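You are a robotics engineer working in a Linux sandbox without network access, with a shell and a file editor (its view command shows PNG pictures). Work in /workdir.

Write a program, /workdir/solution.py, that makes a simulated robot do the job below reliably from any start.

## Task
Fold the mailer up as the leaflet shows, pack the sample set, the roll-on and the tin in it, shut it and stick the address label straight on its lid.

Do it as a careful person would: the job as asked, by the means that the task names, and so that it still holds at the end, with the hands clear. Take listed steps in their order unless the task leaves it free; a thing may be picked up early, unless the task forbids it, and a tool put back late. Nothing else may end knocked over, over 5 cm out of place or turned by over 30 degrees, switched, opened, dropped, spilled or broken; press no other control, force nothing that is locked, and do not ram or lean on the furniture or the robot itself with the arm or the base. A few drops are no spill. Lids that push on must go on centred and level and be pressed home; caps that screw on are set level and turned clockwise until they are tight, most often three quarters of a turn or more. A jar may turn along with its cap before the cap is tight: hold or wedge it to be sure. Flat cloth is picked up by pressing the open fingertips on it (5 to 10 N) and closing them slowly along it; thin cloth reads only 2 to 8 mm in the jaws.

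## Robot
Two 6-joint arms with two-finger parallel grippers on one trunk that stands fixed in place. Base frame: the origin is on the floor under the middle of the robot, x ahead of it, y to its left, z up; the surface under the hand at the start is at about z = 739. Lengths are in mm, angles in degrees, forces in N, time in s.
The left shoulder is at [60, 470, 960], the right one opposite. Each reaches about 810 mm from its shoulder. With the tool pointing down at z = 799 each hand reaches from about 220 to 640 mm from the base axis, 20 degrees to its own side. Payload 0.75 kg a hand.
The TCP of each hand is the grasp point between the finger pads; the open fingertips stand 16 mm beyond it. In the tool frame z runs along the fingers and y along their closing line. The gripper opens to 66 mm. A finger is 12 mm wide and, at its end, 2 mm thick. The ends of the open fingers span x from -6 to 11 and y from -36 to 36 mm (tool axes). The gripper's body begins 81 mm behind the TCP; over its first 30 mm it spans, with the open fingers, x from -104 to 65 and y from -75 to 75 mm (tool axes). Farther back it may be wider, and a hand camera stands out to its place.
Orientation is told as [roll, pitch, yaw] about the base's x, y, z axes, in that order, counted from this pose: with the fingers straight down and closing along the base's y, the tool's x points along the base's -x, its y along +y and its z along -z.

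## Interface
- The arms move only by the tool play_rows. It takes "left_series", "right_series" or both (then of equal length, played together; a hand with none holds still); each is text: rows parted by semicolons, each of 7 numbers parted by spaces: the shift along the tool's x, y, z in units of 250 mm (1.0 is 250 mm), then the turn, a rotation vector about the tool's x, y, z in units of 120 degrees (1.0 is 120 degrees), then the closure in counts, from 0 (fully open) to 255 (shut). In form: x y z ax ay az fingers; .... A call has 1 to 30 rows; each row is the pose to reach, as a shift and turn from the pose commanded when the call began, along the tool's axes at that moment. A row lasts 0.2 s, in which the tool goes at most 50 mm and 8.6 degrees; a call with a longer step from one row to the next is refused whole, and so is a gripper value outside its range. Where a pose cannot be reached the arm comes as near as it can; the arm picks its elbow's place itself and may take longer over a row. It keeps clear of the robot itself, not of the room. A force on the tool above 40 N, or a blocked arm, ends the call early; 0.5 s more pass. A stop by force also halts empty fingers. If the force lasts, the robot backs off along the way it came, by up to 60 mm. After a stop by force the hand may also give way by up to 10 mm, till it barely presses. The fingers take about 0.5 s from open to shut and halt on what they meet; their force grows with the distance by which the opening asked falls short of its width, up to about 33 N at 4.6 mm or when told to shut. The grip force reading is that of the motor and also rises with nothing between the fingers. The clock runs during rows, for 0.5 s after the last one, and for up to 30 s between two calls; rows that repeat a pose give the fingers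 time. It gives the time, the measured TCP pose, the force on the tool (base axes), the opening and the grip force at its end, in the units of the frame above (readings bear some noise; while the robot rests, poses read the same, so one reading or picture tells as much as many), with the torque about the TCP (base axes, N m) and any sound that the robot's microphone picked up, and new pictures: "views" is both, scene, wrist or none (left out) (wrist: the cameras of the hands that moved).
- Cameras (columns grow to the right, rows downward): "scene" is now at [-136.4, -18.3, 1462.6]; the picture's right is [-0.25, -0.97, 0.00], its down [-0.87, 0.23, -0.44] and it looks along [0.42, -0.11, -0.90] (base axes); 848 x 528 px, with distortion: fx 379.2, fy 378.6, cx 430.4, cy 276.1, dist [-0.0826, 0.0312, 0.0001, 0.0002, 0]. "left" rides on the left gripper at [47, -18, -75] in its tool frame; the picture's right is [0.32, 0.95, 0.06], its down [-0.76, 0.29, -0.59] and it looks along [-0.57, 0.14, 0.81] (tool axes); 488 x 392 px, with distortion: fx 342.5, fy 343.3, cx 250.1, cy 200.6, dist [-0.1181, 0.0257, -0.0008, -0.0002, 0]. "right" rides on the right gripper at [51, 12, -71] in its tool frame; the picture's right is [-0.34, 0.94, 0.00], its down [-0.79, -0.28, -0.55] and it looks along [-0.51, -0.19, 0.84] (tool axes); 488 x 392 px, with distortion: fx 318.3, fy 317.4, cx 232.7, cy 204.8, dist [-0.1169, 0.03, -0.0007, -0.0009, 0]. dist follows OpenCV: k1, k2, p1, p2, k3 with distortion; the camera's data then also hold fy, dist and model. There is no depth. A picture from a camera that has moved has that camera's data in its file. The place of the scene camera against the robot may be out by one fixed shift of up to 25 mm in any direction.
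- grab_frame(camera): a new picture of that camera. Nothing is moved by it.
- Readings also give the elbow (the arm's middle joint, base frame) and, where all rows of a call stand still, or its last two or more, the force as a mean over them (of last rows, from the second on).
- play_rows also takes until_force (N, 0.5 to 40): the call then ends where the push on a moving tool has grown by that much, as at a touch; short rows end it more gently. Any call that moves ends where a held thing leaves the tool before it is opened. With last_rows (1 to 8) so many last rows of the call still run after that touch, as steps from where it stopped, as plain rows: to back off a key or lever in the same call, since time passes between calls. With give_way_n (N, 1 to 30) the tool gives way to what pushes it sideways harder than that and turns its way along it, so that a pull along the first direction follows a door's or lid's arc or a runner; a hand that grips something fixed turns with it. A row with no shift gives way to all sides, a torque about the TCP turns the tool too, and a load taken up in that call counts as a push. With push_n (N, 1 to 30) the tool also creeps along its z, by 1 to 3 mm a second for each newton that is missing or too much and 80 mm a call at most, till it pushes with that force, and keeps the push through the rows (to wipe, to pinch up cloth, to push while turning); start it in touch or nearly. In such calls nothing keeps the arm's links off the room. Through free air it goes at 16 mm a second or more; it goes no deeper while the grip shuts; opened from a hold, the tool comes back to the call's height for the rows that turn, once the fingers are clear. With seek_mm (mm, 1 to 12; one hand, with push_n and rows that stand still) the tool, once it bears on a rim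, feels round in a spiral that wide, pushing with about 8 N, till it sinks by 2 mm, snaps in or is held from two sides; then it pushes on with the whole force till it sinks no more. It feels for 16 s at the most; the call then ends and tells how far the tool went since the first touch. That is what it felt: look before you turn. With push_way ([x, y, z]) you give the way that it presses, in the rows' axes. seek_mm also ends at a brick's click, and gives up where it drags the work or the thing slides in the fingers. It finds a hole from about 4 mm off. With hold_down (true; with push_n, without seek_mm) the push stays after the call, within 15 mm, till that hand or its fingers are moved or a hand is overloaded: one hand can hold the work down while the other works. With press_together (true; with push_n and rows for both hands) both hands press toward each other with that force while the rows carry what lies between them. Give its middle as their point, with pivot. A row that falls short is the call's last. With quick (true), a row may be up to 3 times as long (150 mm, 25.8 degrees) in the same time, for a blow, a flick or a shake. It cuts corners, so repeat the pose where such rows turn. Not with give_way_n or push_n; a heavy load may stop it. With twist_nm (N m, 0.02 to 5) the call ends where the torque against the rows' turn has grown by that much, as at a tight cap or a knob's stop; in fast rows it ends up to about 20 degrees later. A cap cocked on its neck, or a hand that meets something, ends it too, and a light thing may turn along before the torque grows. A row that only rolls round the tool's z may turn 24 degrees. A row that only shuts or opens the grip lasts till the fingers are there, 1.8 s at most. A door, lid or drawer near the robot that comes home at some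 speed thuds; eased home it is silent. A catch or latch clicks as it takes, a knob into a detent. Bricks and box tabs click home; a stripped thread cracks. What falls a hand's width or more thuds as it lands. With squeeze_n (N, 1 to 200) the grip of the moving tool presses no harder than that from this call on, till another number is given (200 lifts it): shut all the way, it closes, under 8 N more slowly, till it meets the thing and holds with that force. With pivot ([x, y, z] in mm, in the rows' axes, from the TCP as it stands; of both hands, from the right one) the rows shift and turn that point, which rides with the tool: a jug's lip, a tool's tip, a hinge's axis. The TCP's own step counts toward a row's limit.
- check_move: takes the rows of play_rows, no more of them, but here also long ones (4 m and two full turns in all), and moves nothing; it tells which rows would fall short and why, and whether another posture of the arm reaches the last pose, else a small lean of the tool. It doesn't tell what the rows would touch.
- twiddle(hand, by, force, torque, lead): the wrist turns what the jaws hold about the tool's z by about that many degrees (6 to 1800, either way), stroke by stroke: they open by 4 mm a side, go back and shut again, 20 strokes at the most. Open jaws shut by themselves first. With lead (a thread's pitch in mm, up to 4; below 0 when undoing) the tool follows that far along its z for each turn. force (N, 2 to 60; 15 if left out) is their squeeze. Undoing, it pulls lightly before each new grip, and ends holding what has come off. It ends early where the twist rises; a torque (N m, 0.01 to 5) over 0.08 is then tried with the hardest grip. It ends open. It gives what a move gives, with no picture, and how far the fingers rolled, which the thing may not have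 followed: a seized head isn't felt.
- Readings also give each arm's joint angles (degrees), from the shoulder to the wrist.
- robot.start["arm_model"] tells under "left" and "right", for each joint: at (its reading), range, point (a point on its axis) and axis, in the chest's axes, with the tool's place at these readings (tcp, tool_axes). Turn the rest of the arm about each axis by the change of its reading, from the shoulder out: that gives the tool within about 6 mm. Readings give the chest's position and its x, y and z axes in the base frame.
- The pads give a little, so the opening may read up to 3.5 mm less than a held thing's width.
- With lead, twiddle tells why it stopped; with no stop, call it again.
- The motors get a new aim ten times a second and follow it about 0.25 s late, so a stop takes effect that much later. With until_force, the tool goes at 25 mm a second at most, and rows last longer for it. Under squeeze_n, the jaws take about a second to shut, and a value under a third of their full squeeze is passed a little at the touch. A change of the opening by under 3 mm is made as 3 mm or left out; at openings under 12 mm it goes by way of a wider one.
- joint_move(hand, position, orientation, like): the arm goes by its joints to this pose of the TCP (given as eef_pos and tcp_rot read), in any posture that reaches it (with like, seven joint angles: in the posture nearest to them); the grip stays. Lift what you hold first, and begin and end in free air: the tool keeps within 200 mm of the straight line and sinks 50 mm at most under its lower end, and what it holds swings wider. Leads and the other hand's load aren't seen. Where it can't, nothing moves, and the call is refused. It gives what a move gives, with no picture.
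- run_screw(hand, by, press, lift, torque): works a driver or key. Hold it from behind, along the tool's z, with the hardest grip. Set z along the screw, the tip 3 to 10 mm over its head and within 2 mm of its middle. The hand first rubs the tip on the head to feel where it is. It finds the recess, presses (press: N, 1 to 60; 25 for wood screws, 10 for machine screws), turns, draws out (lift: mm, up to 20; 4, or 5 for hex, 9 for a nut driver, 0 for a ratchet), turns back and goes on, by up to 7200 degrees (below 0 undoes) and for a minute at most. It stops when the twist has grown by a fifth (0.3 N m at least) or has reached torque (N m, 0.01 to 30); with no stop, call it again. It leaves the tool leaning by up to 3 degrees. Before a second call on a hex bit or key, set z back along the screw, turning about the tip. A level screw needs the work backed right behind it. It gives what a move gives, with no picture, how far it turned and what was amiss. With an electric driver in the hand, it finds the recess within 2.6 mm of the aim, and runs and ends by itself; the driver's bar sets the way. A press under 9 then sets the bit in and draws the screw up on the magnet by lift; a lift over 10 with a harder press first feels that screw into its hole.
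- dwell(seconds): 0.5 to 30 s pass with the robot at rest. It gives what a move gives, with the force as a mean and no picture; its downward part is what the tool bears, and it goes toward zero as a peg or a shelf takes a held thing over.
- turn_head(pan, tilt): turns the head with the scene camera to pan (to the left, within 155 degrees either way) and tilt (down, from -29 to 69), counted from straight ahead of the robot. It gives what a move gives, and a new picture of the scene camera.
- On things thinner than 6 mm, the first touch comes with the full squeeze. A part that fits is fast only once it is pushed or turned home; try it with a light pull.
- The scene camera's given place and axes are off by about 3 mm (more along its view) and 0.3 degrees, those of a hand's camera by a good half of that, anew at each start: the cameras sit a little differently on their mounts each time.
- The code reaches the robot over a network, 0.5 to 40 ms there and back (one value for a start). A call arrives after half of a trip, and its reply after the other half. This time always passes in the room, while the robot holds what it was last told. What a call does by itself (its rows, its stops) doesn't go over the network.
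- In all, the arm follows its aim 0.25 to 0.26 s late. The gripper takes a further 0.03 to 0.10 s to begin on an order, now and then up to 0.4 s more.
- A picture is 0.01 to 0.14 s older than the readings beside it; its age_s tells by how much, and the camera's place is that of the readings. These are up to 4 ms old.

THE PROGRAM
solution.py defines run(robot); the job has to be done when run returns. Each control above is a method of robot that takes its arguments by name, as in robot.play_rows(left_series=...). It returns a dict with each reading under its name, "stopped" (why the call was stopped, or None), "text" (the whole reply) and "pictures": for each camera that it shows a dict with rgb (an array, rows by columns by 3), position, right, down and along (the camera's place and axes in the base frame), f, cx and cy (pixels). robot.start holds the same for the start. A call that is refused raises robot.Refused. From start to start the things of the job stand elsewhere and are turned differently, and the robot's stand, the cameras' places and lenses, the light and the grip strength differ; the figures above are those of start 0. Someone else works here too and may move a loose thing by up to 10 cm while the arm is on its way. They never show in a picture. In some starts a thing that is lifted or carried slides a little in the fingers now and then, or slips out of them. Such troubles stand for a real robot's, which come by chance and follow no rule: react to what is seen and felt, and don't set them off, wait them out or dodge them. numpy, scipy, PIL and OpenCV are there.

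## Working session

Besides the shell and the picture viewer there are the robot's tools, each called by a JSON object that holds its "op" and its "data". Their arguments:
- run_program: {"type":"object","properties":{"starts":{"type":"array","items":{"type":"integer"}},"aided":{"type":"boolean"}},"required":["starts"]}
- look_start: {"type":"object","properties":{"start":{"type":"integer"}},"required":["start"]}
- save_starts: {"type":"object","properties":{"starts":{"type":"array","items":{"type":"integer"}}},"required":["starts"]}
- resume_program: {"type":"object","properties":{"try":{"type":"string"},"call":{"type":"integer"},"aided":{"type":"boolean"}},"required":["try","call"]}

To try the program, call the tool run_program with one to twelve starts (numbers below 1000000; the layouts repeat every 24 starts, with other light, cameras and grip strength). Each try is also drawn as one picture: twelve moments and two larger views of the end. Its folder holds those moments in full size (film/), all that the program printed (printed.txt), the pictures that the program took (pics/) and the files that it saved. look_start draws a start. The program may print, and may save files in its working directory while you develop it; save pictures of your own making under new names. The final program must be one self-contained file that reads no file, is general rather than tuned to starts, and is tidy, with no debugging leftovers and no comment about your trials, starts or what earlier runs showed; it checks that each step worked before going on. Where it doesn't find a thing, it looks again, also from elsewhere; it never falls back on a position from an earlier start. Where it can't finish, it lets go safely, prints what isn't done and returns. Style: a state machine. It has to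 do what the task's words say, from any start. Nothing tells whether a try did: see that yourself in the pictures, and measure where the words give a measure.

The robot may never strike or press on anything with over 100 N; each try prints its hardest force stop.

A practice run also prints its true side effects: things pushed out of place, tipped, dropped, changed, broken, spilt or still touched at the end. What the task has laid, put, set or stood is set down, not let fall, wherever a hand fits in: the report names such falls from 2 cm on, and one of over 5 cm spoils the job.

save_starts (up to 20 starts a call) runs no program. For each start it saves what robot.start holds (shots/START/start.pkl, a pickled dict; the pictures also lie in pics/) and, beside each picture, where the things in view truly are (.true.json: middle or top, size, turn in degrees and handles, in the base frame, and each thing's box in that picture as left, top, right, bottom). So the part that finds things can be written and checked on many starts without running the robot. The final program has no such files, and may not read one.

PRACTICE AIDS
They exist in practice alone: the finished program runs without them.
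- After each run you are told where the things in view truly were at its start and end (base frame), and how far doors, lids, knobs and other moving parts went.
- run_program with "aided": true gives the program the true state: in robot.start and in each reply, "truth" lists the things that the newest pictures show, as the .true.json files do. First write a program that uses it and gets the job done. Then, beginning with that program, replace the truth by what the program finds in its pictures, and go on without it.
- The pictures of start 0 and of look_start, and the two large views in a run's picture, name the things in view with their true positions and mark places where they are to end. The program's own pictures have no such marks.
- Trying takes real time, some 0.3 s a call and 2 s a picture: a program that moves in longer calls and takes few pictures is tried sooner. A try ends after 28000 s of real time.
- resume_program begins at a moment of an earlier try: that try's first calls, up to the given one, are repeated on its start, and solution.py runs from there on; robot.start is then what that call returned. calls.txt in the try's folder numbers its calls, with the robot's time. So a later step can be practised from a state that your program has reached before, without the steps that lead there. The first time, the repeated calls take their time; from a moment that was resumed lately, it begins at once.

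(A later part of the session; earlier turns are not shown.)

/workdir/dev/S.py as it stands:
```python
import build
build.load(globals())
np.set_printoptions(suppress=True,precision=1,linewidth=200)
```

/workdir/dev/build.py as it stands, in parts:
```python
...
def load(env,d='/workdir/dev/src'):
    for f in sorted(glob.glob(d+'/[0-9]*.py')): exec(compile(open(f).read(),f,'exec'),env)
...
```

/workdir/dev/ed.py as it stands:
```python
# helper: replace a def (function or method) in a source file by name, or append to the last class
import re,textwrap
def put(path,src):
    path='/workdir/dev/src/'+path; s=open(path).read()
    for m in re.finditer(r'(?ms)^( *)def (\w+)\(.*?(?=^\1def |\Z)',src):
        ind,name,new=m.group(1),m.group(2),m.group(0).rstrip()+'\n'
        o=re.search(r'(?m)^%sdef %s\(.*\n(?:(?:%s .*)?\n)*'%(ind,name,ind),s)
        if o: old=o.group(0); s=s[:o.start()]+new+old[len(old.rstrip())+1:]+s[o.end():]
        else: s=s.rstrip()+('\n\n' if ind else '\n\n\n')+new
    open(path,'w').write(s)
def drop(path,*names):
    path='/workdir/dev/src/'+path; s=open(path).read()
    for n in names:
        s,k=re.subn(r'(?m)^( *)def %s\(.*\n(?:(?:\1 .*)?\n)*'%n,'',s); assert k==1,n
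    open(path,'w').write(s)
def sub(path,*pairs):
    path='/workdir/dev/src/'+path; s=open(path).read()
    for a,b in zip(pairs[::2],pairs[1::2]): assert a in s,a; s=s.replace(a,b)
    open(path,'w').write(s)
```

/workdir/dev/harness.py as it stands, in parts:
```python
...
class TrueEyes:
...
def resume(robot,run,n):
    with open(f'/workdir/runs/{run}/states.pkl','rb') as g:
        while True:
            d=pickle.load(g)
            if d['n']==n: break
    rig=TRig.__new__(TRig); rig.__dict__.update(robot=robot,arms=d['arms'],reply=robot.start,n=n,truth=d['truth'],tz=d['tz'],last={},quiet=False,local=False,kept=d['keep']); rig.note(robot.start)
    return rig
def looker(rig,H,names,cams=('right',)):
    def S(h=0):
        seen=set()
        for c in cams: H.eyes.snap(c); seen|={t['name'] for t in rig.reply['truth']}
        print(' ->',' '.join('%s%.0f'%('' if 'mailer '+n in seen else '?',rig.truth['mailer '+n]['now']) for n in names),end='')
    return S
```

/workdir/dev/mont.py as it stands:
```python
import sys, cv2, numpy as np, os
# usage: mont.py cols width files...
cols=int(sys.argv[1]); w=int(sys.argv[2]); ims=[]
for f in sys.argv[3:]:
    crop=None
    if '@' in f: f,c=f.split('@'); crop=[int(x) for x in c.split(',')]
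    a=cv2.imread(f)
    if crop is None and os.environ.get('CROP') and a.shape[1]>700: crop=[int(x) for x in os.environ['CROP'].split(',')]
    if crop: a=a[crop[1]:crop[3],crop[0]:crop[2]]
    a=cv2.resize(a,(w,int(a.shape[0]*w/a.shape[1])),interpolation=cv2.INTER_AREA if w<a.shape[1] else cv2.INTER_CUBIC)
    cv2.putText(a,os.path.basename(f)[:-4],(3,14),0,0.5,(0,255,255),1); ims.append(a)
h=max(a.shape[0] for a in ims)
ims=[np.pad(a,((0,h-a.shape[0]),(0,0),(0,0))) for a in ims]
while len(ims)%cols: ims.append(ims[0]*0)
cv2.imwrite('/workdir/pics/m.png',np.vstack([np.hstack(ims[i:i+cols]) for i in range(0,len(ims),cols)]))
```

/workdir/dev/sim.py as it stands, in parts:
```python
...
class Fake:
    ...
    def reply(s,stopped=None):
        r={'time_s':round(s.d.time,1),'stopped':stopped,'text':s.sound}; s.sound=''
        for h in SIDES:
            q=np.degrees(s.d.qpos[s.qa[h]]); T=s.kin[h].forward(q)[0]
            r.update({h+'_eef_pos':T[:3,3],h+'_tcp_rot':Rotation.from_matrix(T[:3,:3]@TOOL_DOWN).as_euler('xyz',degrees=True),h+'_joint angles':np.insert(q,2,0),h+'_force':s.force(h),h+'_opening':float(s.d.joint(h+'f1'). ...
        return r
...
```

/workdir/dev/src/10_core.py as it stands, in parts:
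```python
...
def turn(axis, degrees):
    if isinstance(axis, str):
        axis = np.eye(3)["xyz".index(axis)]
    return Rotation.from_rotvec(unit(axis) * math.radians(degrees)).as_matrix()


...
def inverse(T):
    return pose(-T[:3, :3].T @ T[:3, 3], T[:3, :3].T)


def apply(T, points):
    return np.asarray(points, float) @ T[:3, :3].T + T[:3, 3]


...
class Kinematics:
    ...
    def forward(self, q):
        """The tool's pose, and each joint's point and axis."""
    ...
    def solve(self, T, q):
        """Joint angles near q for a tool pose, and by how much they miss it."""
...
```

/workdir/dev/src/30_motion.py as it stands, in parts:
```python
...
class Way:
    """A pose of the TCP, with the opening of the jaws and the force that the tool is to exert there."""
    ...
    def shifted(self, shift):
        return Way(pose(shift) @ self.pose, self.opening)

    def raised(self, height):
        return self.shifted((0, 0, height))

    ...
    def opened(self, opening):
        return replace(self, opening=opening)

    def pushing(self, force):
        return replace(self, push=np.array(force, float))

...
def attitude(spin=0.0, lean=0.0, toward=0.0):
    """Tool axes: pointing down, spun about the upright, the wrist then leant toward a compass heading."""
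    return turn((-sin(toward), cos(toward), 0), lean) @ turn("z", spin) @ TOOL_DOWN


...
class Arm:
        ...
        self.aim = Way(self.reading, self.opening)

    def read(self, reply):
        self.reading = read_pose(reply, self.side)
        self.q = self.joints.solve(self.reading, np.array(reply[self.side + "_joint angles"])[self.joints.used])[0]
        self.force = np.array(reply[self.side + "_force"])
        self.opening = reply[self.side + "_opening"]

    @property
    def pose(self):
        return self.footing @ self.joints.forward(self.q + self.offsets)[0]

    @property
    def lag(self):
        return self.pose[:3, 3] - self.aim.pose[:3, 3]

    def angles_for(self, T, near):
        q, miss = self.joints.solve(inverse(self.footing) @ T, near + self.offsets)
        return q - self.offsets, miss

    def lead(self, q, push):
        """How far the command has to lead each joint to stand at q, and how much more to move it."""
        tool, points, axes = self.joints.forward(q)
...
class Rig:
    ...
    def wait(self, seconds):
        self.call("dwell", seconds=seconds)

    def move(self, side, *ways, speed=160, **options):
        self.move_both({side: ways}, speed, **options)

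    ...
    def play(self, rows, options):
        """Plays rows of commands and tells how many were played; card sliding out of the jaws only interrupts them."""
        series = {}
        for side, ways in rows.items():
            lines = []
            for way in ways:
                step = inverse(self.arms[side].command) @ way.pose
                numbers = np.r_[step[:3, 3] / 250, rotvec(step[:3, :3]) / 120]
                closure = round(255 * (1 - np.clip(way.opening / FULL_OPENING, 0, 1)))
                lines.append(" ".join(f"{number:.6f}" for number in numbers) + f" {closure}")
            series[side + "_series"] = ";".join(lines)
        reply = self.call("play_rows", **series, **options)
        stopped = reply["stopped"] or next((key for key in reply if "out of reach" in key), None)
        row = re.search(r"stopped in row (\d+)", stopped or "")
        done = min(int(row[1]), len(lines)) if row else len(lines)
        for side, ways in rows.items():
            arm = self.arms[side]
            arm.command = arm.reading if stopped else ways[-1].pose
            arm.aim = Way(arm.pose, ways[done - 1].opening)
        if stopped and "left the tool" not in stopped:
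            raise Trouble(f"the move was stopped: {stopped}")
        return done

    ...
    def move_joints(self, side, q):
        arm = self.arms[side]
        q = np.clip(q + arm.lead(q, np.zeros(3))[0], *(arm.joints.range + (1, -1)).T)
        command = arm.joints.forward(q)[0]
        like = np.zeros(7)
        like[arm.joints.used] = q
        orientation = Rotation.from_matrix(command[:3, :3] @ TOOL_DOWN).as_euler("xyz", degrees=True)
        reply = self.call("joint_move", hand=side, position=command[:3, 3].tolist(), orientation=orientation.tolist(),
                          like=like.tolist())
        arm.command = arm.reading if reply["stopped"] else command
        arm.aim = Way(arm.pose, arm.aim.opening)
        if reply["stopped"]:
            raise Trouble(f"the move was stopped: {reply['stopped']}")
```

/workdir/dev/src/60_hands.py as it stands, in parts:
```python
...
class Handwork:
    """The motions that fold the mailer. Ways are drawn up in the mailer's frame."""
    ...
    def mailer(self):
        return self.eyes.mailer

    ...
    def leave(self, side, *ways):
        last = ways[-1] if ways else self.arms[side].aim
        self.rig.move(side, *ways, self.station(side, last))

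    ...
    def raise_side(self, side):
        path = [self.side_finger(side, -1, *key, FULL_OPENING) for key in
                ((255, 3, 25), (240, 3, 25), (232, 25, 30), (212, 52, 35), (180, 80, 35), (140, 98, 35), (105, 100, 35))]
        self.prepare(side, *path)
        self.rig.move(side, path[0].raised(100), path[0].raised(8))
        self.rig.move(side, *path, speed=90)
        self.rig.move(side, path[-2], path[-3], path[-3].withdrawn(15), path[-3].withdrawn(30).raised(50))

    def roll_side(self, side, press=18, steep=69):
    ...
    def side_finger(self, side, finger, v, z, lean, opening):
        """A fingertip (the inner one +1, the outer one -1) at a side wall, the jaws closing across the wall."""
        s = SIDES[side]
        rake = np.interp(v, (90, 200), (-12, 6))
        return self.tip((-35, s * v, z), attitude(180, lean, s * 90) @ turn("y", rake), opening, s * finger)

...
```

```bash
cd /workdir/dev; cat > q4.py <<'E'
from harness import *
def states(run):
    with open(f'/workdir/runs/{run}/states.pkl','rb') as g:
        while True:
            try: yield pickle.load(g)
            except EOFError: return
for run in sys.argv[1:]:
    last=None
    for d in states(run+'_start0'):
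        a=d['arms']['right']
        if last is not None and np.allclose(last,a.force): continue
        last=a.force
        qc=a.joints.solve(a.command,a.q)[0]; lead,fr=a.lead(a.q,np.zeros(3))
        tau=(qc-lead-a.q)/Arm.GIVE
        tool,p,ax=a.joints.forward(a.q); J=np.vstack([np.cross(ax,tool[:3,3]-p).T/1000,ax.T])
        W=-np.linalg.solve(J.T,tau)
        print(d['n'],W[:3],a.force,'diff',W[:3]-a.force,'cmd-read',a.command[:3,3]-a.reading[:3,3])
E
python3 q4.py 035 036 037 038
```

```text
130 [13.5 13.8 -0.5] [3.7 4.5 0.1] diff [ 9.8  9.3 -0.6] cmd-read [ 0.5 -2.4 12.8]
132 [-4.7  1.1  5.1] [0.2 0.5 1.8] diff [-4.9  0.6  3.3] cmd-read [ 1.2 -1.9  3.6]
133 [-16.9  -8.1  11.7] [-2.2 -1.1  1.8] diff [-14.7  -7.    9.9] cmd-read [4.3 2.7 7.2]
134 [-18.  -15.6  13. ] [-6.6 -9.6  2.9] diff [-11.4  -6.   10.1] cmd-read [-2.7 13.3 10.9]
135 [-15.1 -14.   11.9] [-5.2 -6.8  2.4] diff [-9.9 -7.2  9.5] cmd-read [-3.4 13.2 10.6]
136 [18.6  7.1 -7.1] [ 4.1  1.8 -2.2] diff [14.5  5.3 -4.9] cmd-read [-0.7 -2.4  9. ]
139 [-8.3 -9.4 -0.3] [-3.2 -4.3 -1.1] diff [-5.1 -5.1  0.8] cmd-read [0.5 4.2 7.2]
140 [10.1 18.6 -6.1] [ 3.9  7.5 -4. ] diff [ 6.2 11.1 -2.1] cmd-read [ 4.3  4.7 19.6]
141 [ 7.6 11.5 -5. ] [ 1.5  0.6 -1.1] diff [ 6.1 10.9 -3.9] cmd-read [-1.5 10.3 20.6]
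142 [ 7.4 10.1 -4.8] [ 0.6  1.1 -1.3] diff [ 6.8  9.  -3.5] cmd-read [-1.2 10.3 20.5]
143 [12.7 11.4 -0. ] [3.7 2.9 0.2] diff [ 9.   8.5 -0.2] cmd-read [-0.3 -0.6 11.2]
146 [12.1 11.3  0.1] [ 4.1  5.  -0.6] diff [8.  6.3 0.7] cmd-read [ 0.  -0.4 11.2]
147 [12.1 11.3  0.1] [ 3.4  5.4 -0.3] diff [8.7 5.9 0.4] cmd-read [ 0.  -0.4 11.2]
149 [-12.3  -7.8   1.2] [-3.9 -2.2 -1. ] diff [-8.4 -5.6  2.2] cmd-read [5.6 0.8 7.8]
150 [ 1.2  0.4 20. ] [1.6 1.  2.9] diff [-0.4 -0.6 17.1] cmd-read [0.6 3.  1.1]
151 [11.6 14.5 -0.3] [ 3.5  4.  -2.8] diff [ 8.1 10.5  2.5] cmd-read [ 5.5  2.3 14.2]
153 [-15.5 -18.3   7.3] [-5.  -6.7  0.3] diff [-10.5 -11.6   7. ] cmd-read [-1.1  8.6  9.5]
155 [-17.8 -20.8   7.6] [-3.7 -6.4  1.9] diff [-14.1 -14.4   5.7] cmd-read [-3.4  8.2  9.2]
157 [ -4.4  -4.4 -10. ] [ 0.6  0.8 -3. ] diff [-5.  -5.2 -7. ] cmd-read [ 6.7  3.2 20.5]
159 [-4.8 -4.1 10.8] [-3.4 -2.7  2.9] diff [-1.4 -1.4  7.9] cmd-read [5.8 4.5 8.1]
160 [-11.9  -8.1   5.8] [-3.2 -3.3  2. ] diff [-8.7 -4.8  3.8] cmd-read [2.4 5.9 7.9]
162 [-7.7 -8.  13.4] [-4.4 -3.7  2.3] diff [-3.3 -4.3 11.1] cmd-read [3.8 5.3 8.8]
164 [-10.   -8.5  11.1] [-2.4 -4.9  4.1] diff [-7.6 -3.6  7. ] cmd-read [-3.7  6.4  7.2]
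166 [-3.7 -2.9 30.4] [ 2.1 -1.6 18.6] diff [-5.8 -1.3 11.8] cmd-read [-17.   -5.6 -28.3]
168 [-4.7 -4.  14.1] [-2.3 -2.   5.3] diff [-2.4 -2.   8.8] cmd-read [0. 0. 0.]
157 [ -4.4  -4.4 -10. ] [ 0.6  0.8 -3. ] diff [-5.  -5.2 -7. ] cmd-read [ 6.7  3.2 20.5]
159 [-4.9 -2.2  1.2] [-3.  -1.2  3.3] diff [-1.9 -1.  -2.1] cmd-read [5.5 4.1 9.4]
160 [ -3.2  -0.4 -10.7] [ 0.2 -0.7 -2.4] diff [-3.4  0.3 -8.3] cmd-read [ 6.1  5.4 13.4]
162 [-16.1 -12.8   5.7] [-3.7 -3.5  2.7] diff [-12.4  -9.3   3. ] cmd-read [3.3 7.3 7.9]
164 [-8.3 -8.  10.9] [-4.1 -2.1  1.8] diff [-4.2 -5.9  9.1] cmd-read [6.  4.7 8.4]
166 [-15.8 -11.6  12.1] [-3.  -3.4  2.2] diff [-12.8  -8.2   9.9] cmd-read [4.6 5.7 8.4]
168 [-10.3  -9.9  13.3] [-2.2 -3.7  4.6] diff [-8.1 -6.2  8.7] cmd-read [-2.2  7.1  7.6]
170 [-11.3 -10.5  12.6] [-2.9 -3.7  3.8] diff [-8.4 -6.8  8.8] cmd-read [-3.3  6.9  6.4]
172 [-14.5 -15.   18.9] [-3.2 -8.8  8.9] diff [-11.3  -6.2  10. ] cmd-read [-1.7  7.1  3.7]
174 [ 0.2  0.7 24.6] [ 1.  -0.9 20.4] diff [-0.8  1.6  4.2] cmd-read [-16.2  -5.4 -24.6]
176 [-4.7 -4.8  9.7] [-0.7 -2.   9.9] diff [-4.  -2.8 -0.2] cmd-read [-6.5  2.4 -3.1]
178 [-4.7 -4.1 14.1] [-1.5 -2.7  4.8] diff [-3.2 -1.4  9.3] cmd-read [0. 0. 0.]
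180 [-5.1 -4.8 13.7] [1.3 1.  0.8] diff [-6.4 -5.8 12.9] cmd-read [0. 0. 0.]
182 [-5.5 -5.7 13.3] [-1.1 -0.6  2.8] diff [-4.4 -5.1 10.5] cmd-read [0. 0. 0.]
184 [-6.  -6.7 13. ] [-0.8 -1.1  0.4] diff [-5.2 -5.6 12.6] cmd-read [0. 0. 0.]
186 [-6.9 -8.3 12.6] [2.8 2.6 1.7] diff [ -9.7 -10.9  10.9] cmd-read [0. 0. 0.]
188 [ -8.3 -10.7  12.1] [ 2.8  2.1 -0.3] diff [-11.1 -12.8  12.4] cmd-read [0. 0. 0.]
190 [-26.4 -37.9  13.1] [-6.8 -9.9  0.7] diff [-19.6 -28.   12.4] cmd-read [-3.9  1.1 -3.5]
192 [-19.  -28.   14.3] [-4.  -6.5  0.8] diff [-15.  -21.5  13.5] cmd-read [-5.4  0.7 -4.9]
194 [-17.3 -25.6  14.4] [-3.1 -6.8  2.6] diff [-14.2 -18.8  11.8] cmd-read [-5.2  0.7 -4.9]
194 [-17.3 -25.6  14.4] [-3.1 -6.8  2.6] diff [-14.2 -18.8  11.8] cmd-read [-5.2  0.7 -4.9]
196 [ 8.7 11.  -0.8] [ 6.5  6.2 -5.6] diff [2.2 4.8 4.8] cmd-read [ 2.8  8.1 21. ]
198 [ 3.1  4.1 30.9] [-2.  -1.7 15. ] diff [ 5.1  5.8 15.9] cmd-read [ -6.3 -11.3 -27.7]
200 [-14.8 -19.3  33.5] [ 3.9  4.8 17.1] diff [-18.7 -24.1  16.4] cmd-read [ -5.2 -15.5 -32.6]
202 [-6.2 -9.  -0.1] [-1.6 -4.6 -4.8] diff [-4.6 -4.4  4.7] cmd-read [ 4.1  7.  18.2]
203 [ -9.8 -13.8   0.2] [-1.5 -3.2 -4.3] diff [ -8.3 -10.6   4.5] cmd-read [ 4.   6.9 17.6]
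205 [42.  57.3  3.5] [ 6.1  8.4 -3.5] diff [35.9 48.9  7. ] cmd-read [ 0.7  2.9 13.2]
207 [-12.9 -17.4  32.8] [ 3.9  7.3 15.8] diff [-16.8 -24.7  17. ] cmd-read [ -6.6 -14.3 -31. ]
209 [14.5 19.  -0.7] [ 3.3  4.3 -4.9] diff [11.2 14.7  4.2] cmd-read [ 1.3  7.4 18.9]
211 [ 8.6 11.   1.2] [ 0.3 -0.2 -3.4] diff [ 8.3 11.2  4.6] cmd-read [ 1.3  6.2 16.1]
214 [10.  12.8  1.3] [ 0.3  1.4 -3.9] diff [ 9.7 11.4  5.2] cmd-read [ 1.2  6.2 16. ]
215 [11.8 15.4  1.3] [ 0.2  0.9 -3.9] diff [11.6 14.5  5.2] cmd-read [ 1.2  6.1 16. ]
217 [14.5 19.   1.9] [ 0.7  1.1 -4.5] diff [13.8 17.9  6.4] cmd-read [ 0.9  5.8 15.2]
219 [16.3 21.6  1.9] [ 0.9  1.5 -3.5] diff [15.4 20.1  5.4] cmd-read [ 0.9  5.7 15.2]
222 [16.3 21.6  1.9] [ 0.9  1.2 -3.9] diff [15.4 20.4  5.8] cmd-read [ 0.9  5.7 15.2]
223 [10.1 13.   2.3] [ 1.4  0.9 -2.9] diff [ 8.7 12.1  5.2] cmd-read [ 1.2  5.9 14.7]
225 [10.1 13.   2.3] [ 0.9  0.4 -3.7] diff [ 9.2 12.6  6. ] cmd-read [ 1.2  5.9 14.7]
227 [11.4 14.8  2.3] [ 0.1  0.1 -5.2] diff [11.3 14.7  7.5] cmd-read [ 1.1  5.9 14.7]
229 [13.3 17.3  2.4] [ 0.4  0.5 -6.1] diff [12.9 16.8  8.5] cmd-read [ 1.1  5.8 14.7]
231 [13.3 17.3  2.4] [ 0.4  1.2 -6.2] diff [12.9 16.1  8.6] cmd-read [ 1.1  5.8 14.7]
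233 [10.3 13.3  2.3] [-0.2  1.1 -7.9] diff [10.5 12.2 10.2] cmd-read [ 1.   5.8 14.7]
211 [ 8.6 11.   1.2] [ 0.3 -0.2 -3.4] diff [ 8.3 11.2  4.6] cmd-read [ 1.3  6.2 16.1]
213 [3.5 5.7 0.9] [ 2.4  4.2 -3.2] diff [1.1 1.5 4.1] cmd-read [ 4.3  1.1 15.9]
215 [4.9 7.6 1.7] [ 4.7  7.2 -2.4] diff [0.2 0.4 4.1] cmd-read [ 3.7  0.8 14.8]
218 [-25.8 -37.1  13.9] [-4.7 -6.8  7.2] diff [-21.1 -30.3   6.7] cmd-read [-4.7  1.3 -7. ]
220 [29.8 38.5 31.2] [-4.4 -8.  15.5] diff [34.2 46.5 15.7] cmd-read [ -8.5  -5.1 -24.5]
222 [-0.3  3.4 12.3] [4.7 5.8 3. ] diff [-5.  -2.4  9.3] cmd-read [ 3.5 -9.  -2.5]
223 [9.2 7.5 4.3] [ 5.   4.  -3.1] diff [4.2 3.5 7.4] cmd-read [-0.8  2.1  6.2]
226 [7.4 5.9 4.3] [ 5.2  4.7 -3.3] diff [2.2 1.2 7.6] cmd-read [-0.6  1.6  6. ]
227 [7.4 5.9 4.3] [ 4.5  4.1 -3. ] diff [2.9 1.8 7.3] cmd-read [-0.6  1.6  6. ]
228 [5.2 3.6 4.4] [ 4.4  2.2 -1.4] diff [0.8 1.4 5.8] cmd-read [0.3 2.6 6.3]
229 [5.2 3.6 4.4] [ 4.8  2.3 -2.6] diff [0.4 1.3 7. ] cmd-read [0.3 2.6 6.3]
230 [3.8 2.6 4.2] [ 5.6  3.1 -2.9] diff [-1.8 -0.5  7.1] cmd-read [0.2 2.2 6.3]
233 [3.3 2.2 4.2] [ 3.8  3.1 -2.9] diff [-0.5 -0.9  7.1] cmd-read [0.3 2.2 6.3]
234 [3.9 3.9 5. ] [ 2.8  3.6 -1.8] diff [1.1 0.3 6.8] cmd-read [ 1.8 -0.3  5.3]
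235 [1.2 3.8 6.3] [ 1.9  5.3 -1.1] diff [-0.7 -1.5  7.4] cmd-read [ 5.9 -4.5  3.9]
236 [1.1 3.9 6.2] [ 1.2  5.1 -0.8] diff [-0.1 -1.2  7. ] cmd-read [ 6.1 -4.7  3.9]
237 [1.4 2.5 6.7] [ 3.2  2.9 -2.5] diff [-1.8 -0.4  9.2] cmd-read [ 3.  -1.5  4. ]
```

```bash
cd /workdir/dev && python3 - <<'E'
from ed import *
sub('30_motion.py',"arm.command = arm.reading if stopped else ways[-1].pose","arm.command = arm.holding if stopped else ways[-1].pose",
 'arm.command = arm.reading if reply["stopped"] else command','arm.command = arm.holding if reply["stopped"] else command',
 '''    @property
    def lag(self):''','''    @property
    def holding(self):
        """The command that keeps the arm where it is, as after a stop."""
        return self.joints.forward(self.q + self.lead(self.q, np.zeros(3))[0])[0]

    @property
    def lag(self):''')
E
cat > exp.py <<'E'
rig=resume(robot,'038_start0',237); H=Handwork(rig,TrueEyes(rig)); O=H.eyes.observe
S=looker(rig,H,['left outer wall','left wall top','left inner wall'],('left',))
a=rig.arms['right']; l=rig.arms['left']
a.command=pose((4,5,15))@a.command
rig.move('right',Way(a.pose).raised(-4).pushing((0,0,-8)))
w=l.aim
try: rig.move('left',w.shifted((30,0,0)),until_force=.5)
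except Trouble as e: print(e)
print(l.reading[:3,3]); rig.wait(1); print(l.reading[:3,3])
rig.move('left',w.raised(20),w)
H.raise_side('left'); O(); S()
H.roll_side('left'); S()
rig.move('left',Way(l.pose).pushing((0,0,-8)),squeeze_n=12); S()
for i in range(2): rig.move('left',Way(l.pose).pushing((0,0,-22)),speed=40); S()
rig.move('left',Way(l.pose,30),squeeze_n=200); S()
H.leave('left',l.aim.raised(60)); O()
E
```

```text
(no output)
```

{"op": "resume_program", "data": {"try": "038_start0", "call": 237, "aided": true}}

```text
start 0: the program ran to its end; ended at 426 s after 28 calls; force stops 0; side effects: wj mailer right side is still touched; wj mailer right inner is still touched; picture: runs/039_start0/film.png
truly, at the start (base frame, mm): mailer middle [309.0, -64.0, 741.0], turned -104.0 degrees; sample set middle [464.0, 198.0, 747.0], turned 57.0 degrees; mailer inside top [313.0, -65.0, 742.0], turned -104.0 degrees; roll-on middle [317.0, 266.0, 748.0], turned -45.0 degrees; tin middle [563.0, 298.0, 747.0], turned 45.0 degrees; address label middle [395.0, -345.0, 815.0], turned -109.0 degrees; mailer left inner wall middle [359.0, 141.0, 741.0], turned to 0.0 degrees (shut 90.0, open 0.0); mailer left wall top middle [350.0, 104.0, 741.0], turned to 0.0 degrees (shut 90.0, open 0.0); mailer back wall middle [401.0, -86.0, 741.0], turned to -0.0 degrees (shut 90.0, open 0.0); mailer right back ear middle [370.0, -204.0, 741.0], turned to 0.0 degrees (shut 90.0, open 0.0); mailer right outer wall middle [277.0, -194.0, 741.0], turned to -0.0 degrees (shut 90.0, open 0.0); mailer left outer wall middle [341.0, 66.0, 741.0], turned to -0.0 degrees (shut 90.0, open 0.0); mailer right wall top middle [268.0, -232.0, 741.0], turned to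 0.0 degrees (shut 90.0, open 0.0); mailer front wall middle [217.0, -41.0, 741.0], turned to 0.0 degrees (shut 90.0, open 0.0); mailer lid middle [491.0, -108.0, 741.0], turned to -0.0 degrees (shut 90.0, open 0.0); mailer left back ear middle [428.0, 32.0, 741.0], turned to 0.0 degrees (shut 90.0, open 0.0)
truly, at the end (base frame, mm): mailer middle [395.0, -32.0, 748.0], turned -89.0 degrees; sample set middle [511.0, 237.0, 747.0], turned 24.0 degrees; mailer inside top [399.0, -32.0, 749.0], turned -89.0 degrees; roll-on middle [315.0, 326.0, 748.0], turned 15.0 degrees; tin middle [563.0, 298.0, 747.0], turned 45.0 degrees; address label middle [395.0, -345.0, 815.0], turned -109.0 degrees; mailer right wall top middle [397.0, -132.0, 813.0], turned to 74.7 degrees (shut 90.0, open 0.0); mailer right inner wall middle [397.0, -127.0, 779.0], turned to 105.4 degrees (shut 90.0, open 0.0); mailer right outer wall middle [397.0, -133.0, 776.0], turned to 89.8 degrees (shut 90.0, open 0.0); mailer right lid wing middle [458.0, -154.0, 868.0], turned to 1.0 degrees (shut 90.0, open 0.0); mailer front wall middle [335.0, -36.0, 783.0], turned to 88.2 degrees (shut 90.0, open 0.0); mailer back wall middle [455.0, -34.0, 783.0], turned to 89.4 degrees (shut 90.0, open 0.0); mailer lid middle [456.0, -41.0, 876.0], turned to -0.4 degrees (shut 90.0, open 0.0); mailer tuck flap middle [458.0, -47.0, 965.0], turned to -0.0 degrees (shut 90.0, open 0.0); mailer left wall top middle [393.0, 106.0, 816.0], turned to 58.1 degrees (shut 90.0, open 0.0); mailer left lid wing middle [454.0, 73.0, 884.0], turned to 0.9 degrees (shut 90.0, open 0.0)
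truly, parts that move: mailer left inner wall turns from 90 (shut) to 0 (open) degrees: 0 at the start, 0 to 63.5 on the way, 49.1 at the end; mailer left wall top turns from 90 (shut) to 0 (open) degrees: 0 at the start, 0 to 98.9 on the way, 58.1 at the end; mailer back wall turns from 90 (shut) to 0 (open) degrees: -0 at the start, -0 to 90.5 on the way, 89.4 at the end; mailer right back ear turns from 90 (shut) to 0 (open) degrees: 0 at the start, 0 to 90 on the way, 89.6 at the end; mailer right outer wall turns from 90 (shut) to 0 (open) degrees: -0 at the start, -0 to 90.3 on the way, 89.8 at the end; mailer left outer wall turns from 90 (shut) to 0 (open) degrees: -0 at the start, -0 to 89.3 on the way, 87.5 at the end; mailer right wall top turns from 90 (shut) to 0 (open) degrees: 0 at the start, 0 to 79.8 on the way, 74.7 at the end; mailer front wall turns from 90 (shut) to 0 (open) degrees: 0 at the start, 0 to 88.2 on the way, 88.2 at the end
```

```bash
cd /workdir && cat $(dev/last)/out.txt | grep -v '^  ' | cut -c1-220
```

```text
239 394s <module>:6 (394 -36 1 y1.0 t1) fw:88 bw:89 lwt:8 liw:14 lfe:143 lbe:86 llw:1 row:90 rwt:76 riw:104 rfe:90 rbe:90 rlw:1 [R lag 0,0,0 F 7,3,6 o9]
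240 395s <module>:8 (394 -36 1 y2.0 t1) STOPPED stopped in row 1 (left hand): the force on the tool changed by as much as was asked; the c [L lag 0,0,0 F 2,-1,0 o26]the move was stopped: stopped in row 1 (left hand): the
[358.5 221.  970.6]

241 397s <module>:10 [358.5 221.  970.6]

242 398s <module>:11 (394 -36 1 y1.0 t1) [L lag -2,-1,-4 F 1,-1,2 o26]
243 401s prepare:52  q 31,-3,115,-158,-51,21
244 403s raise_side:242 lwt:7 [L lag 0,-1,0 F 2,-1,2 o66]
245 407s raise_side:243 (396 -38 0 y1.0 t0) lwt:35 liw:37 lfe:86 rwt:74 riw:105 [L lag 3,2,2 F -4,6,3 o66]
246 409s raise_side:244 liw:16 [L lag 2,-1,2 F 0,0,-3 o66] -> ?0 ?35 16
249 410s roll_side:255 low:24 lwt:14 rwt:75 [L lag 0,0,-1 F -4,2,2 o0]
250 418s roll_side:256 (397 -39 0 y1.0 t0) low:89 lwt:99 liw:63 lfe:90 lbe:90 rwt:74
251 419s roll_side:256  [L lag 4,-4,2 F -3,3,9 o14]
252 420s roll_side:257  -> 89 99 63
255 422s <module>:14 lwt:98 liw:64 [L lag 0,0,0 F -6,7,12 o14] -> 89 98 64
257 422s <module>:15  [L lag 0,0,0 F -2,2,26 o14] -> 89 98 64
259 423s <module>:15  [L lag 0,0,0 F 2,-4,26 o14] -> 89 98 64
261 424s <module>:16 (395 -35 2 y1.0 t1) low:88 lwt:85 liw:49 rwt:75 [L lag -3,-3,4 F -1,2,0 o31] -> 88 85 49
263 426s leave:56 (395 -32 7 y1.0 t4) lwt:58 [L lag 2,1,2 F 5,-4,0 o30]
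```

```bash
cd /workdir/dev && cat > exp.py <<'E'
rig=resume(robot,'039_start0',252); H=Handwork(rig,TrueEyes(rig)); O=H.eyes.observe
S=looker(rig,H,['left outer wall','left wall top','left inner wall'],('left',))
a=rig.arms['right']; l=rig.arms['left']
Z=lambda:print(' tip',iv(apply(inverse(H.mailer.place)@l.pose,(0,0,16))),end='')
f=lambda z,o:H.side_finger('left',-1,100,z,0,o)
Z()
rig.move('left',f(60,22),f(40,30),f(24,32),speed=50); S(); Z()
rig.move('left',f(24,20),f(24,9),f(24,9).opened(0),f(24,9).opened(0),squeeze_n=18); S(); Z()
for F in (12,20,28): rig.move('left',Way(l.pose).pushing((0,0,-F)),speed=40); S(); Z()
rig.move('left',Way(l.pose),Way(l.pose,30),squeeze_n=200); S()
H.leave('left',l.aim.raised(90)); O()
rig.move('right',Way(a.pose),Way(a.pose,30),squeeze_n=200)
H.leave('right',a.aim.raised(90)); O()
E
```

```text
(no output)
```

{"op": "resume_program", "data": {"try": "039_start0", "call": 252, "aided": true}}

```text
start 0: the program ran to its end; ended at 434 s after 19 calls; force stops 0; side effects: none; picture: runs/040_start0/film.png
truly, at the start (base frame, mm): mailer middle [309.0, -64.0, 741.0], turned -104.0 degrees; sample set middle [464.0, 198.0, 747.0], turned 57.0 degrees; mailer inside top [313.0, -65.0, 742.0], turned -104.0 degrees; roll-on middle [317.0, 266.0, 748.0], turned -45.0 degrees; tin middle [563.0, 298.0, 747.0], turned 45.0 degrees; address label middle [395.0, -345.0, 815.0], turned -109.0 degrees; mailer left inner wall middle [359.0, 141.0, 741.0], turned to 0.0 degrees (shut 90.0, open 0.0); mailer left wall top middle [350.0, 104.0, 741.0], turned to 0.0 degrees (shut 90.0, open 0.0); mailer back wall middle [401.0, -86.0, 741.0], turned to -0.0 degrees (shut 90.0, open 0.0); mailer right back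 ear middle [370.0, -204.0, 741.0], turned to 0.0 degrees (shut 90.0, open 0.0); mailer right outer wall middle [277.0, -194.0, 741.0], turned to -0.0 degrees (shut 90.0, open 0.0); mailer left outer wall middle [341.0, 66.0, 741.0], turned to -0.0 degrees (shut 90.0, open 0.0); mailer right wall top middle [268.0, -232.0, 741.0], turned to 0.0 degrees (shut 90.0, open 0.0); mailer front wall middle [217.0, -41.0, 741.0], turned to 0.0 degrees (shut 90.0, open 0.0); mailer lid middle [491.0, -108.0, 741.0], turned to -0.0 degrees (shut 90.0, open 0.0); mailer left back ear middle [428.0, 32.0, 741.0], turned to 0.0 degrees (shut 90.0, open 0.0)
truly, at the end (base frame, mm): mailer middle [395.0, -32.0, 741.0], turned -90.0 degrees; sample set middle [511.0, 237.0, 747.0], turned 24.0 degrees; mailer inside top [399.0, -32.0, 742.0], turned -90.0 degrees; roll-on middle [315.0, 326.0, 748.0], turned 15.0 degrees; tin middle [563.0, 298.0, 747.0], turned 45.0 degrees; address label middle [395.0, -345.0, 815.0], turned -109.0 degrees; mailer left lid wing middle [455.0, 82.0, 869.0], turned to 0.9 degrees (shut 90.0, open 0.0); mailer right lid wing middle [455.0, -145.0, 869.0], turned to 1.0 degrees (shut 90.0, open 0.0); mailer left wall top middle [394.0, 111.0, 798.0], turned to 57.6 degrees (shut 90.0, open 0.0); mailer left inner wall middle [394.0, 81.0, 820.0], turned to 40.1 degrees (shut 90.0, open 0.0); label feeder middle [436.0, -359.0, 777.0], turned -109.0 degrees; mailer right wall top middle [395.0, -127.0, 813.0], turned to 72.6 degrees (shut 90.0, open 0.0); mailer left outer wall middle [394.0, 89.0, 768.0], turned to 49.4 degrees (shut 90.0, open 0.0); mailer left front ear middle [361.0, 65.0, 776.0], turned to 85.1 degrees (shut 90.0, open 0.0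); mailer right outer wall middle [395.0, -130.0, 777.0], turned to 89.8 degrees (shut 90.0, open 0.0); mailer right inner wall middle [395.0, -123.0, 779.0], turned to 106.6 degrees (shut 90.0, open 0.0)
truly, parts that move: mailer left inner wall turns from 90 (shut) to 0 (open) degrees: 0 at the start, 0 to 73.1 on the way, 40.1 at the end; mailer left wall top turns from 90 (shut) to 0 (open) degrees: 0 at the start, 0 to 99.1 on the way, 57.6 at the end; mailer back wall turns from 90 (shut) to 0 (open) degrees: -0 at the start, -0 to 89.4 on the way, 89.3 at the end; mailer right back ear turns from 90 (shut) to 0 (open) degrees: 0 at the start, 0 to 0 on the way, 0 at the end; mailer right outer wall turns from 90 (shut) to 0 (open) degrees: -0 at the start, -0 to 89.9 on the way, 89.8 at the end; mailer left outer wall turns from 90 (shut) to 0 (open) degrees: -0 at the start, -0 to 90.3 on the way, 49.4 at the end; mailer right wall top turns from 90 (shut) to 0 (open) degrees: 0 at the start, 0 to 75.6 on the way, 72.6 at the end; mailer front wall turns from 90 (shut) to 0 (open) degrees: 0 at the start, 0 to 88.2 on the way, 88.2 at the end
```

```bash
cd /workdir && cat $(dev/last)/out.txt | grep -v '^  ' | cut -c1-220
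```

```text
 tip -32,92,56
254 422s <module>:8 (397 -39 0 y1.0 t0) fw:88 bw:89 low:90 lwt:99 liw:56 lfe:90 lbe:90 llw:1 row:90 rwt:74 riw:105 rfe:90 rbe:90 rlw:1 [L lag 3,-1,5 F -4,7,6 o31] -> 90 99 56 tip -32,83,29
256 424s <module>:9 (394 -36 1 y1.0 t1) low:89 lwt:92 liw:72 [L lag 0,-4,5 F 2,-6,-1 o22] -> 89 92 72 tip -35,91,29
258 425s <module>:10 (394 -36 0 y1.0 t0) liw:73 riw:106 [L lag -1,0,-2 F 0,0,13 o22] -> 89 92 73 tip -36,91,27
260 425s <module>:10 lwt:91 [L lag 0,0,0 F 3,-2,23 o21] -> 89 91 73 tip -36,91,27
262 426s <module>:10  [L lag 0,0,0 F 1,-3,28 o21] -> 89 91 73 tip -36,91,27
264 428s <module>:11 (394 -35 1 y1.0 t0) lwt:89 liw:68 lfe:89 [L lag 1,-3,4 F -1,-1,-3 o30] -> 89 89 68
266 430s leave:56 (394 -29 10 y1.0 t6) lwt:58 riw:107 [L lag 1,3,2 F 5,-3,0 o30]
268 432s <module>:13 (395 -32 0 y0.0 t0) rwt:73 [R lag 2,3,2 F 6,5,-3 o30]
269 434s leave:56 low:49 liw:40 lfe:85 [R lag -1,-5,-3 F 3,3,0 o30]
```

```bash
cd /workdir/dev; D=$(./last); python3 mont.py 2 640 $D/k_255_left.png $D/k_257_left.png $D/k_265_left.png $D/k_270_scene.png@300,150,560,300
```

```text
(no output)
```

View /workdir/pics/m.png

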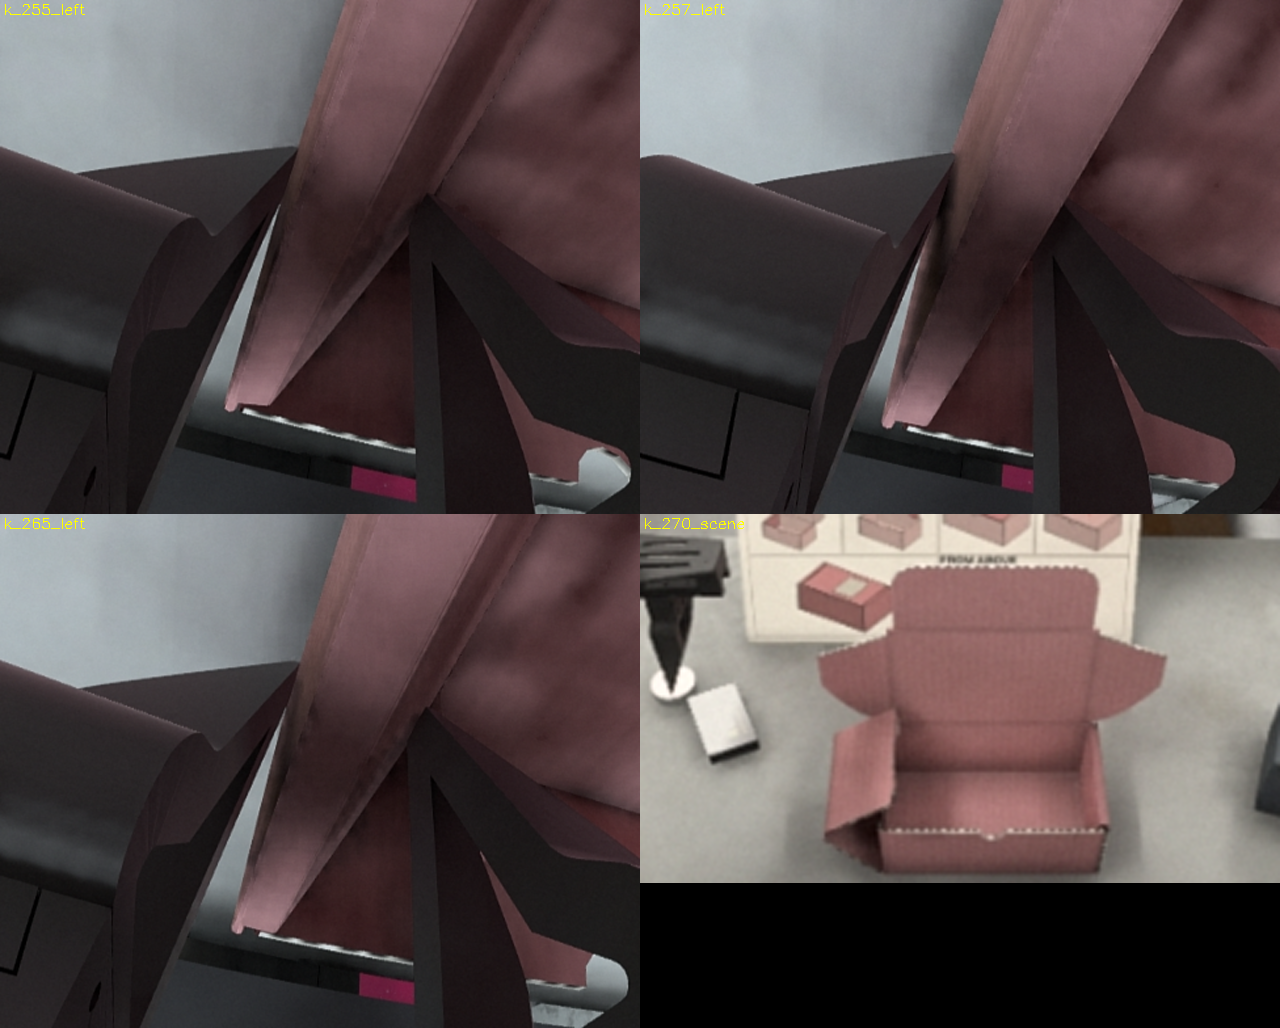

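```bash
cd /workdir/dev && cat > exp.py <<'E'
rig=resume(robot,'039_start0',252); H=Handwork(rig,TrueEyes(rig)); O=H.eyes.observe
S=looker(rig,H,['left outer wall','left wall top','left inner wall'],('left',))
a=rig.arms['right']; l=rig.arms['left']
Z=lambda:print(' tip',iv(apply(inverse(H.mailer.place)@l.pose,(0,0,16))),end='')
f=lambda u,z,o:H.tip((u,99.8,z),attitude(180)@turn('y',-12),o,-1)
Z()
rig.move('left',f(-33,58,22),f(-15,40,30),f(-9,12,42),speed=50); S(); Z()
rig.move('left',f(-9,12,30),f(-9,13,20),f(-9,15,9),f(-9,16,9).opened(0),speed=15); S(); Z()
rig.move('left',f(-9,18,9).opened(0),speed=15); S(); Z()
rig.move('left',f(-9,14,13),f(-9,35,13),speed=40); S(); Z()
rig.move('left',f(-9,35,9).opened(0),squeeze_n=16); S(); Z()
for F in (12,20,28): rig.move('left',Way(l.pose).pushing((0,0,-F)),speed=40); S(); Z()
rig.wait(6); S()
rig.move('left',Way(l.pose),Way(l.pose,30),squeeze_n=200); S()
H.leave('left',l.aim.raised(90)); O()
rig.move('right',Way(a.pose),Way(a.pose,30),squeeze_n=200)
H.leave('right',a.aim.raised(90)); O()
E
```

```text
(no output)
```

{"op": "resume_program", "data": {"try": "039_start0", "call": 252, "aided": true}}

```text
start 0: the program ran to its end; ended at 445 s after 27 calls; force stops 0; side effects: none; picture: runs/041_start0/film.png
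truly, at the start (base frame, mm): mailer middle [309.0, -64.0, 741.0], turned -104.0 degrees; sample set middle [464.0, 198.0, 747.0], turned 57.0 degrees; mailer inside top [313.0, -65.0, 742.0], turned -104.0 degrees; roll-on middle [317.0, 266.0, 748.0], turned -45.0 degrees; tin middle [563.0, 298.0, 747.0], turned 45.0 degrees; address label middle [395.0, -345.0, 815.0], turned -109.0 degrees; mailer left inner wall middle [359.0, 141.0, 741.0], turned to 0.0 degrees (shut 90.0, open 0.0); mailer left wall top middle [350.0, 104.0, 741.0], turned to 0.0 degrees (shut 90.0, open 0.0); mailer back wall middle [401.0, -86.0, 741.0], turned to -0.0 degrees (shut 90.0, open 0.0); mailer right back ear middle [370.0, -204.0, 741.0], turned to 0.0 degrees (shut 90.0, open 0.0); mailer right outer wall middle [277.0, -194.0, 741.0], turned to -0.0 degrees (shut 90.0, open 0.0); mailer left outer wall middle [341.0, 66.0, 741.0], turned to -0.0 degrees (shut 90.0, open 0.0); mailer right wall top middle [268.0, -232.0, 741.0], turned to 0.0 degrees (shut 90.0, open 0.0); mailer front wall middle [217.0, -41.0, 741.0], turned to 0.0 degrees (shut 90.0, open 0.0); mailer lid middle [491.0, -108.0, 741.0], turned to -0.0 degrees (shut 90.0, open 0.0); mailer left back ear middle [428.0, 32.0, 741.0], turned to 0.0 degrees (shut 90.0, open 0.0)
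truly, at the end (base frame, mm): mailer middle [400.0, -25.0, 741.0], turned -90.0 degrees; sample set middle [511.0, 237.0, 747.0], turned 24.0 degrees; mailer inside top [404.0, -25.0, 742.0], turned -90.0 degrees; roll-on middle [315.0, 326.0, 748.0], turned 15.0 degrees; tin middle [563.0, 298.0, 747.0], turned 45.0 degrees; address label middle [395.0, -345.0, 815.0], turned -109.0 degrees; mailer left lid wing middle [470.0, 88.0, 869.0], turned to -1.4 degrees (shut 90.0, open 0.0); label feeder middle [436.0, -359.0, 777.0], turned -109.0 degrees; mailer right lid wing middle [467.0, -139.0, 869.0], turned to 1.0 degrees (shut 90.0, open 0.0); mailer right wall top middle [399.0, -167.0, 800.0], turned to 46.5 degrees (shut 90.0, open 0.0); mailer left wall top middle [401.0, 70.0, 812.0], turned to 83.6 degrees (shut 90.0, open 0.0); mailer right inner wall middle [399.0, -133.0, 813.0], turned to 65.9 degrees (shut 90.0, open 0.0); mailer left front ear middle [367.0, 70.0, 776.0], turned to 89.5 degrees (shut 90.0, open 0.0); mailer left outer wall middle [401.0, 73.0, 777.0], turned to 89.6 degrees (shut 90.0, open 0.0); mailer left inner wall middle [401.0, 66.0, 778.0], turned to 95.8 degrees (shut 90.0, open 0.0); mailer right outer wall middle [399.0, -146.0, 769.0], turned to 51.6 degrees (shut 90.0, open 0.0)
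truly, parts that move: mailer left inner wall turns from 90 (shut) to 0 (open) degrees: 0 at the start, 0 to 107.9 on the way, 95.8 at the end; mailer left wall top turns from 90 (shut) to 0 (open) degrees: 0 at the start, 0 to 98.7 on the way, 83.6 at the end; mailer back wall turns from 90 (shut) to 0 (open) degrees: -0 at the start, -0 to 89.4 on the way, 86.4 at the end; mailer right back ear turns from 90 (shut) to 0 (open) degrees: 0 at the start, 0 to 0 on the way, 0 at the end; mailer right outer wall turns from 90 (shut) to 0 (open) degrees: -0 at the start, -0 to 90.3 on the way, 51.6 at the end; mailer left outer wall turns from 90 (shut) to 0 (open) degrees: -0 at the start, -0 to 90.1 on the way, 89.6 at the end; mailer right wall top turns from 90 (shut) to 0 (open) degrees: 0 at the start, 0 to 74.5 on the way, 46.5 at the end; mailer front wall turns from 90 (shut) to 0 (open) degrees: 0 at the start, 0 to 88.2 on the way, 88 at the end
```

```bash
cd /workdir && cat $(dev/last)/out.txt | grep -v '^  ' | cut -c1-220
```

```text
 tip -32,92,56
254 423s <module>:8 (400 -40 0 y0.0 t0) fw:88 bw:85 low:90 lwt:96 liw:55 lfe:90 lbe:90 llw:-1 row:90 rwt:74 riw:105 rfe:90 rbe:90 rlw:1 [L lag -1,-2,4 F -9,10,6 o42] -> 90 96 55 tip -10,77,16
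256 425s <module>:9 (400 -39 1 y0.0 t0) lwt:72 liw:108 llw:-3 riw:106 [L lag -1,-2,2 F 6,-10,-2 o8] -> 90 72 108 tip -10,94,18
258 426s <module>:10 (400 -39 1 y0.0 t1) [L lag -1,-1,0 F 6,-9,-4 o8] -> 90 72 108 tip -10,94,18
260 427s <module>:11 (400 -35 7 y0.0 t4) bw:86 lwt:80 liw:99 [L lag -1,1,0 F -1,2,-4 o14] -> 90 80 99 tip -10,94,35
262 428s <module>:12 (401 -36 7 y0.0 t4) bw:87 lwt:81 llw:-5 {'heard': 'click, click'} [L lag 0,0,0 F 5,-6,0 o9] -> 90 81 99 tip -9,96,35
264 429s <module>:13 (398 -36 1 y0.0 t1) llw:-7 rwt:70 riw:109 [L lag -3,1,-12 F 2,-5,3 o9] -> 90 81 99 tip -13,97,23
266 430s <module>:13 (397 -36 0 y0.0 t0) llw:-6 rwt:69 riw:110 [L lag -1,0,-2 F 1,-2,22 o8] -> 90 81 99 tip -13,97,20
268 431s <module>:13  [L lag 0,0,-2 F 3,-4,29 o9] -> 90 81 99 tip -13,97,18
270 437s <module>:14 lwt:84 liw:97 llw:-5 rwt:68 riw:111 -> 90 84 97
272 438s <module>:15 (399 -36 3 y0.0 t2) bw:86 liw:96 llw:-4 rwt:70 riw:110 [L lag 2,-4,6 F 0,-1,-2 o31] -> 90 84 96
274 441s leave:56 (398 -36 3 y0.0 t2) lid:-2 [L lag 1,-1,1 F 6,-5,0 o31]
276 442s <module>:17 (401 -33 0 y0.0 t0) lid:-1 row:78 rwt:47 riw:72 [R lag 5,0,2 F 5,5,-2 o30]
277 444s leave:56 (400 -25 0 y0.0 t0) llw:-1 row:52 rwt:46 riw:66 [R lag -1,-5,-1 F 5,3,0 o30]
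```

```bash
cd /workdir/dev
cat > exp.py <<'E'
rig=resume(robot,'041_start0',274); H=Handwork(rig,TrueEyes(rig)); O=H.eyes.observe
S=looker(rig,H,['right outer wall','right wall top','right inner wall'],('right',))
a=rig.arms['right']; l=rig.arms['left']
Z=lambda:print(' tip',iv(apply(inverse(H.mailer.place)@a.pose,(0,0,16))),end='')
rig.move('right',Way(a.pose),squeeze_n=14); S(); Z()
for F in (20,28,28): rig.move('right',Way(a.pose).pushing((0,0,-F)),speed=40); S(); Z()
rig.move('right',Way(a.pose),Way(a.pose,24),squeeze_n=200); S()
rig.move('right',a.aim.raised(60)); O()
w=H.tip((-22,-93,75),attitude(180))
rig.move('right',w.raised(20),w); S(); Z()
for F in (5,10,15): rig.move('right',Way(a.pose).pushing((0,0,-F)),speed=40); S(); Z()
rig.wait(6); S()
H.leave('right',w.raised(40)); O()
for i in range(3): rig.wait(20); O()
E
```

```text
(no output)
```

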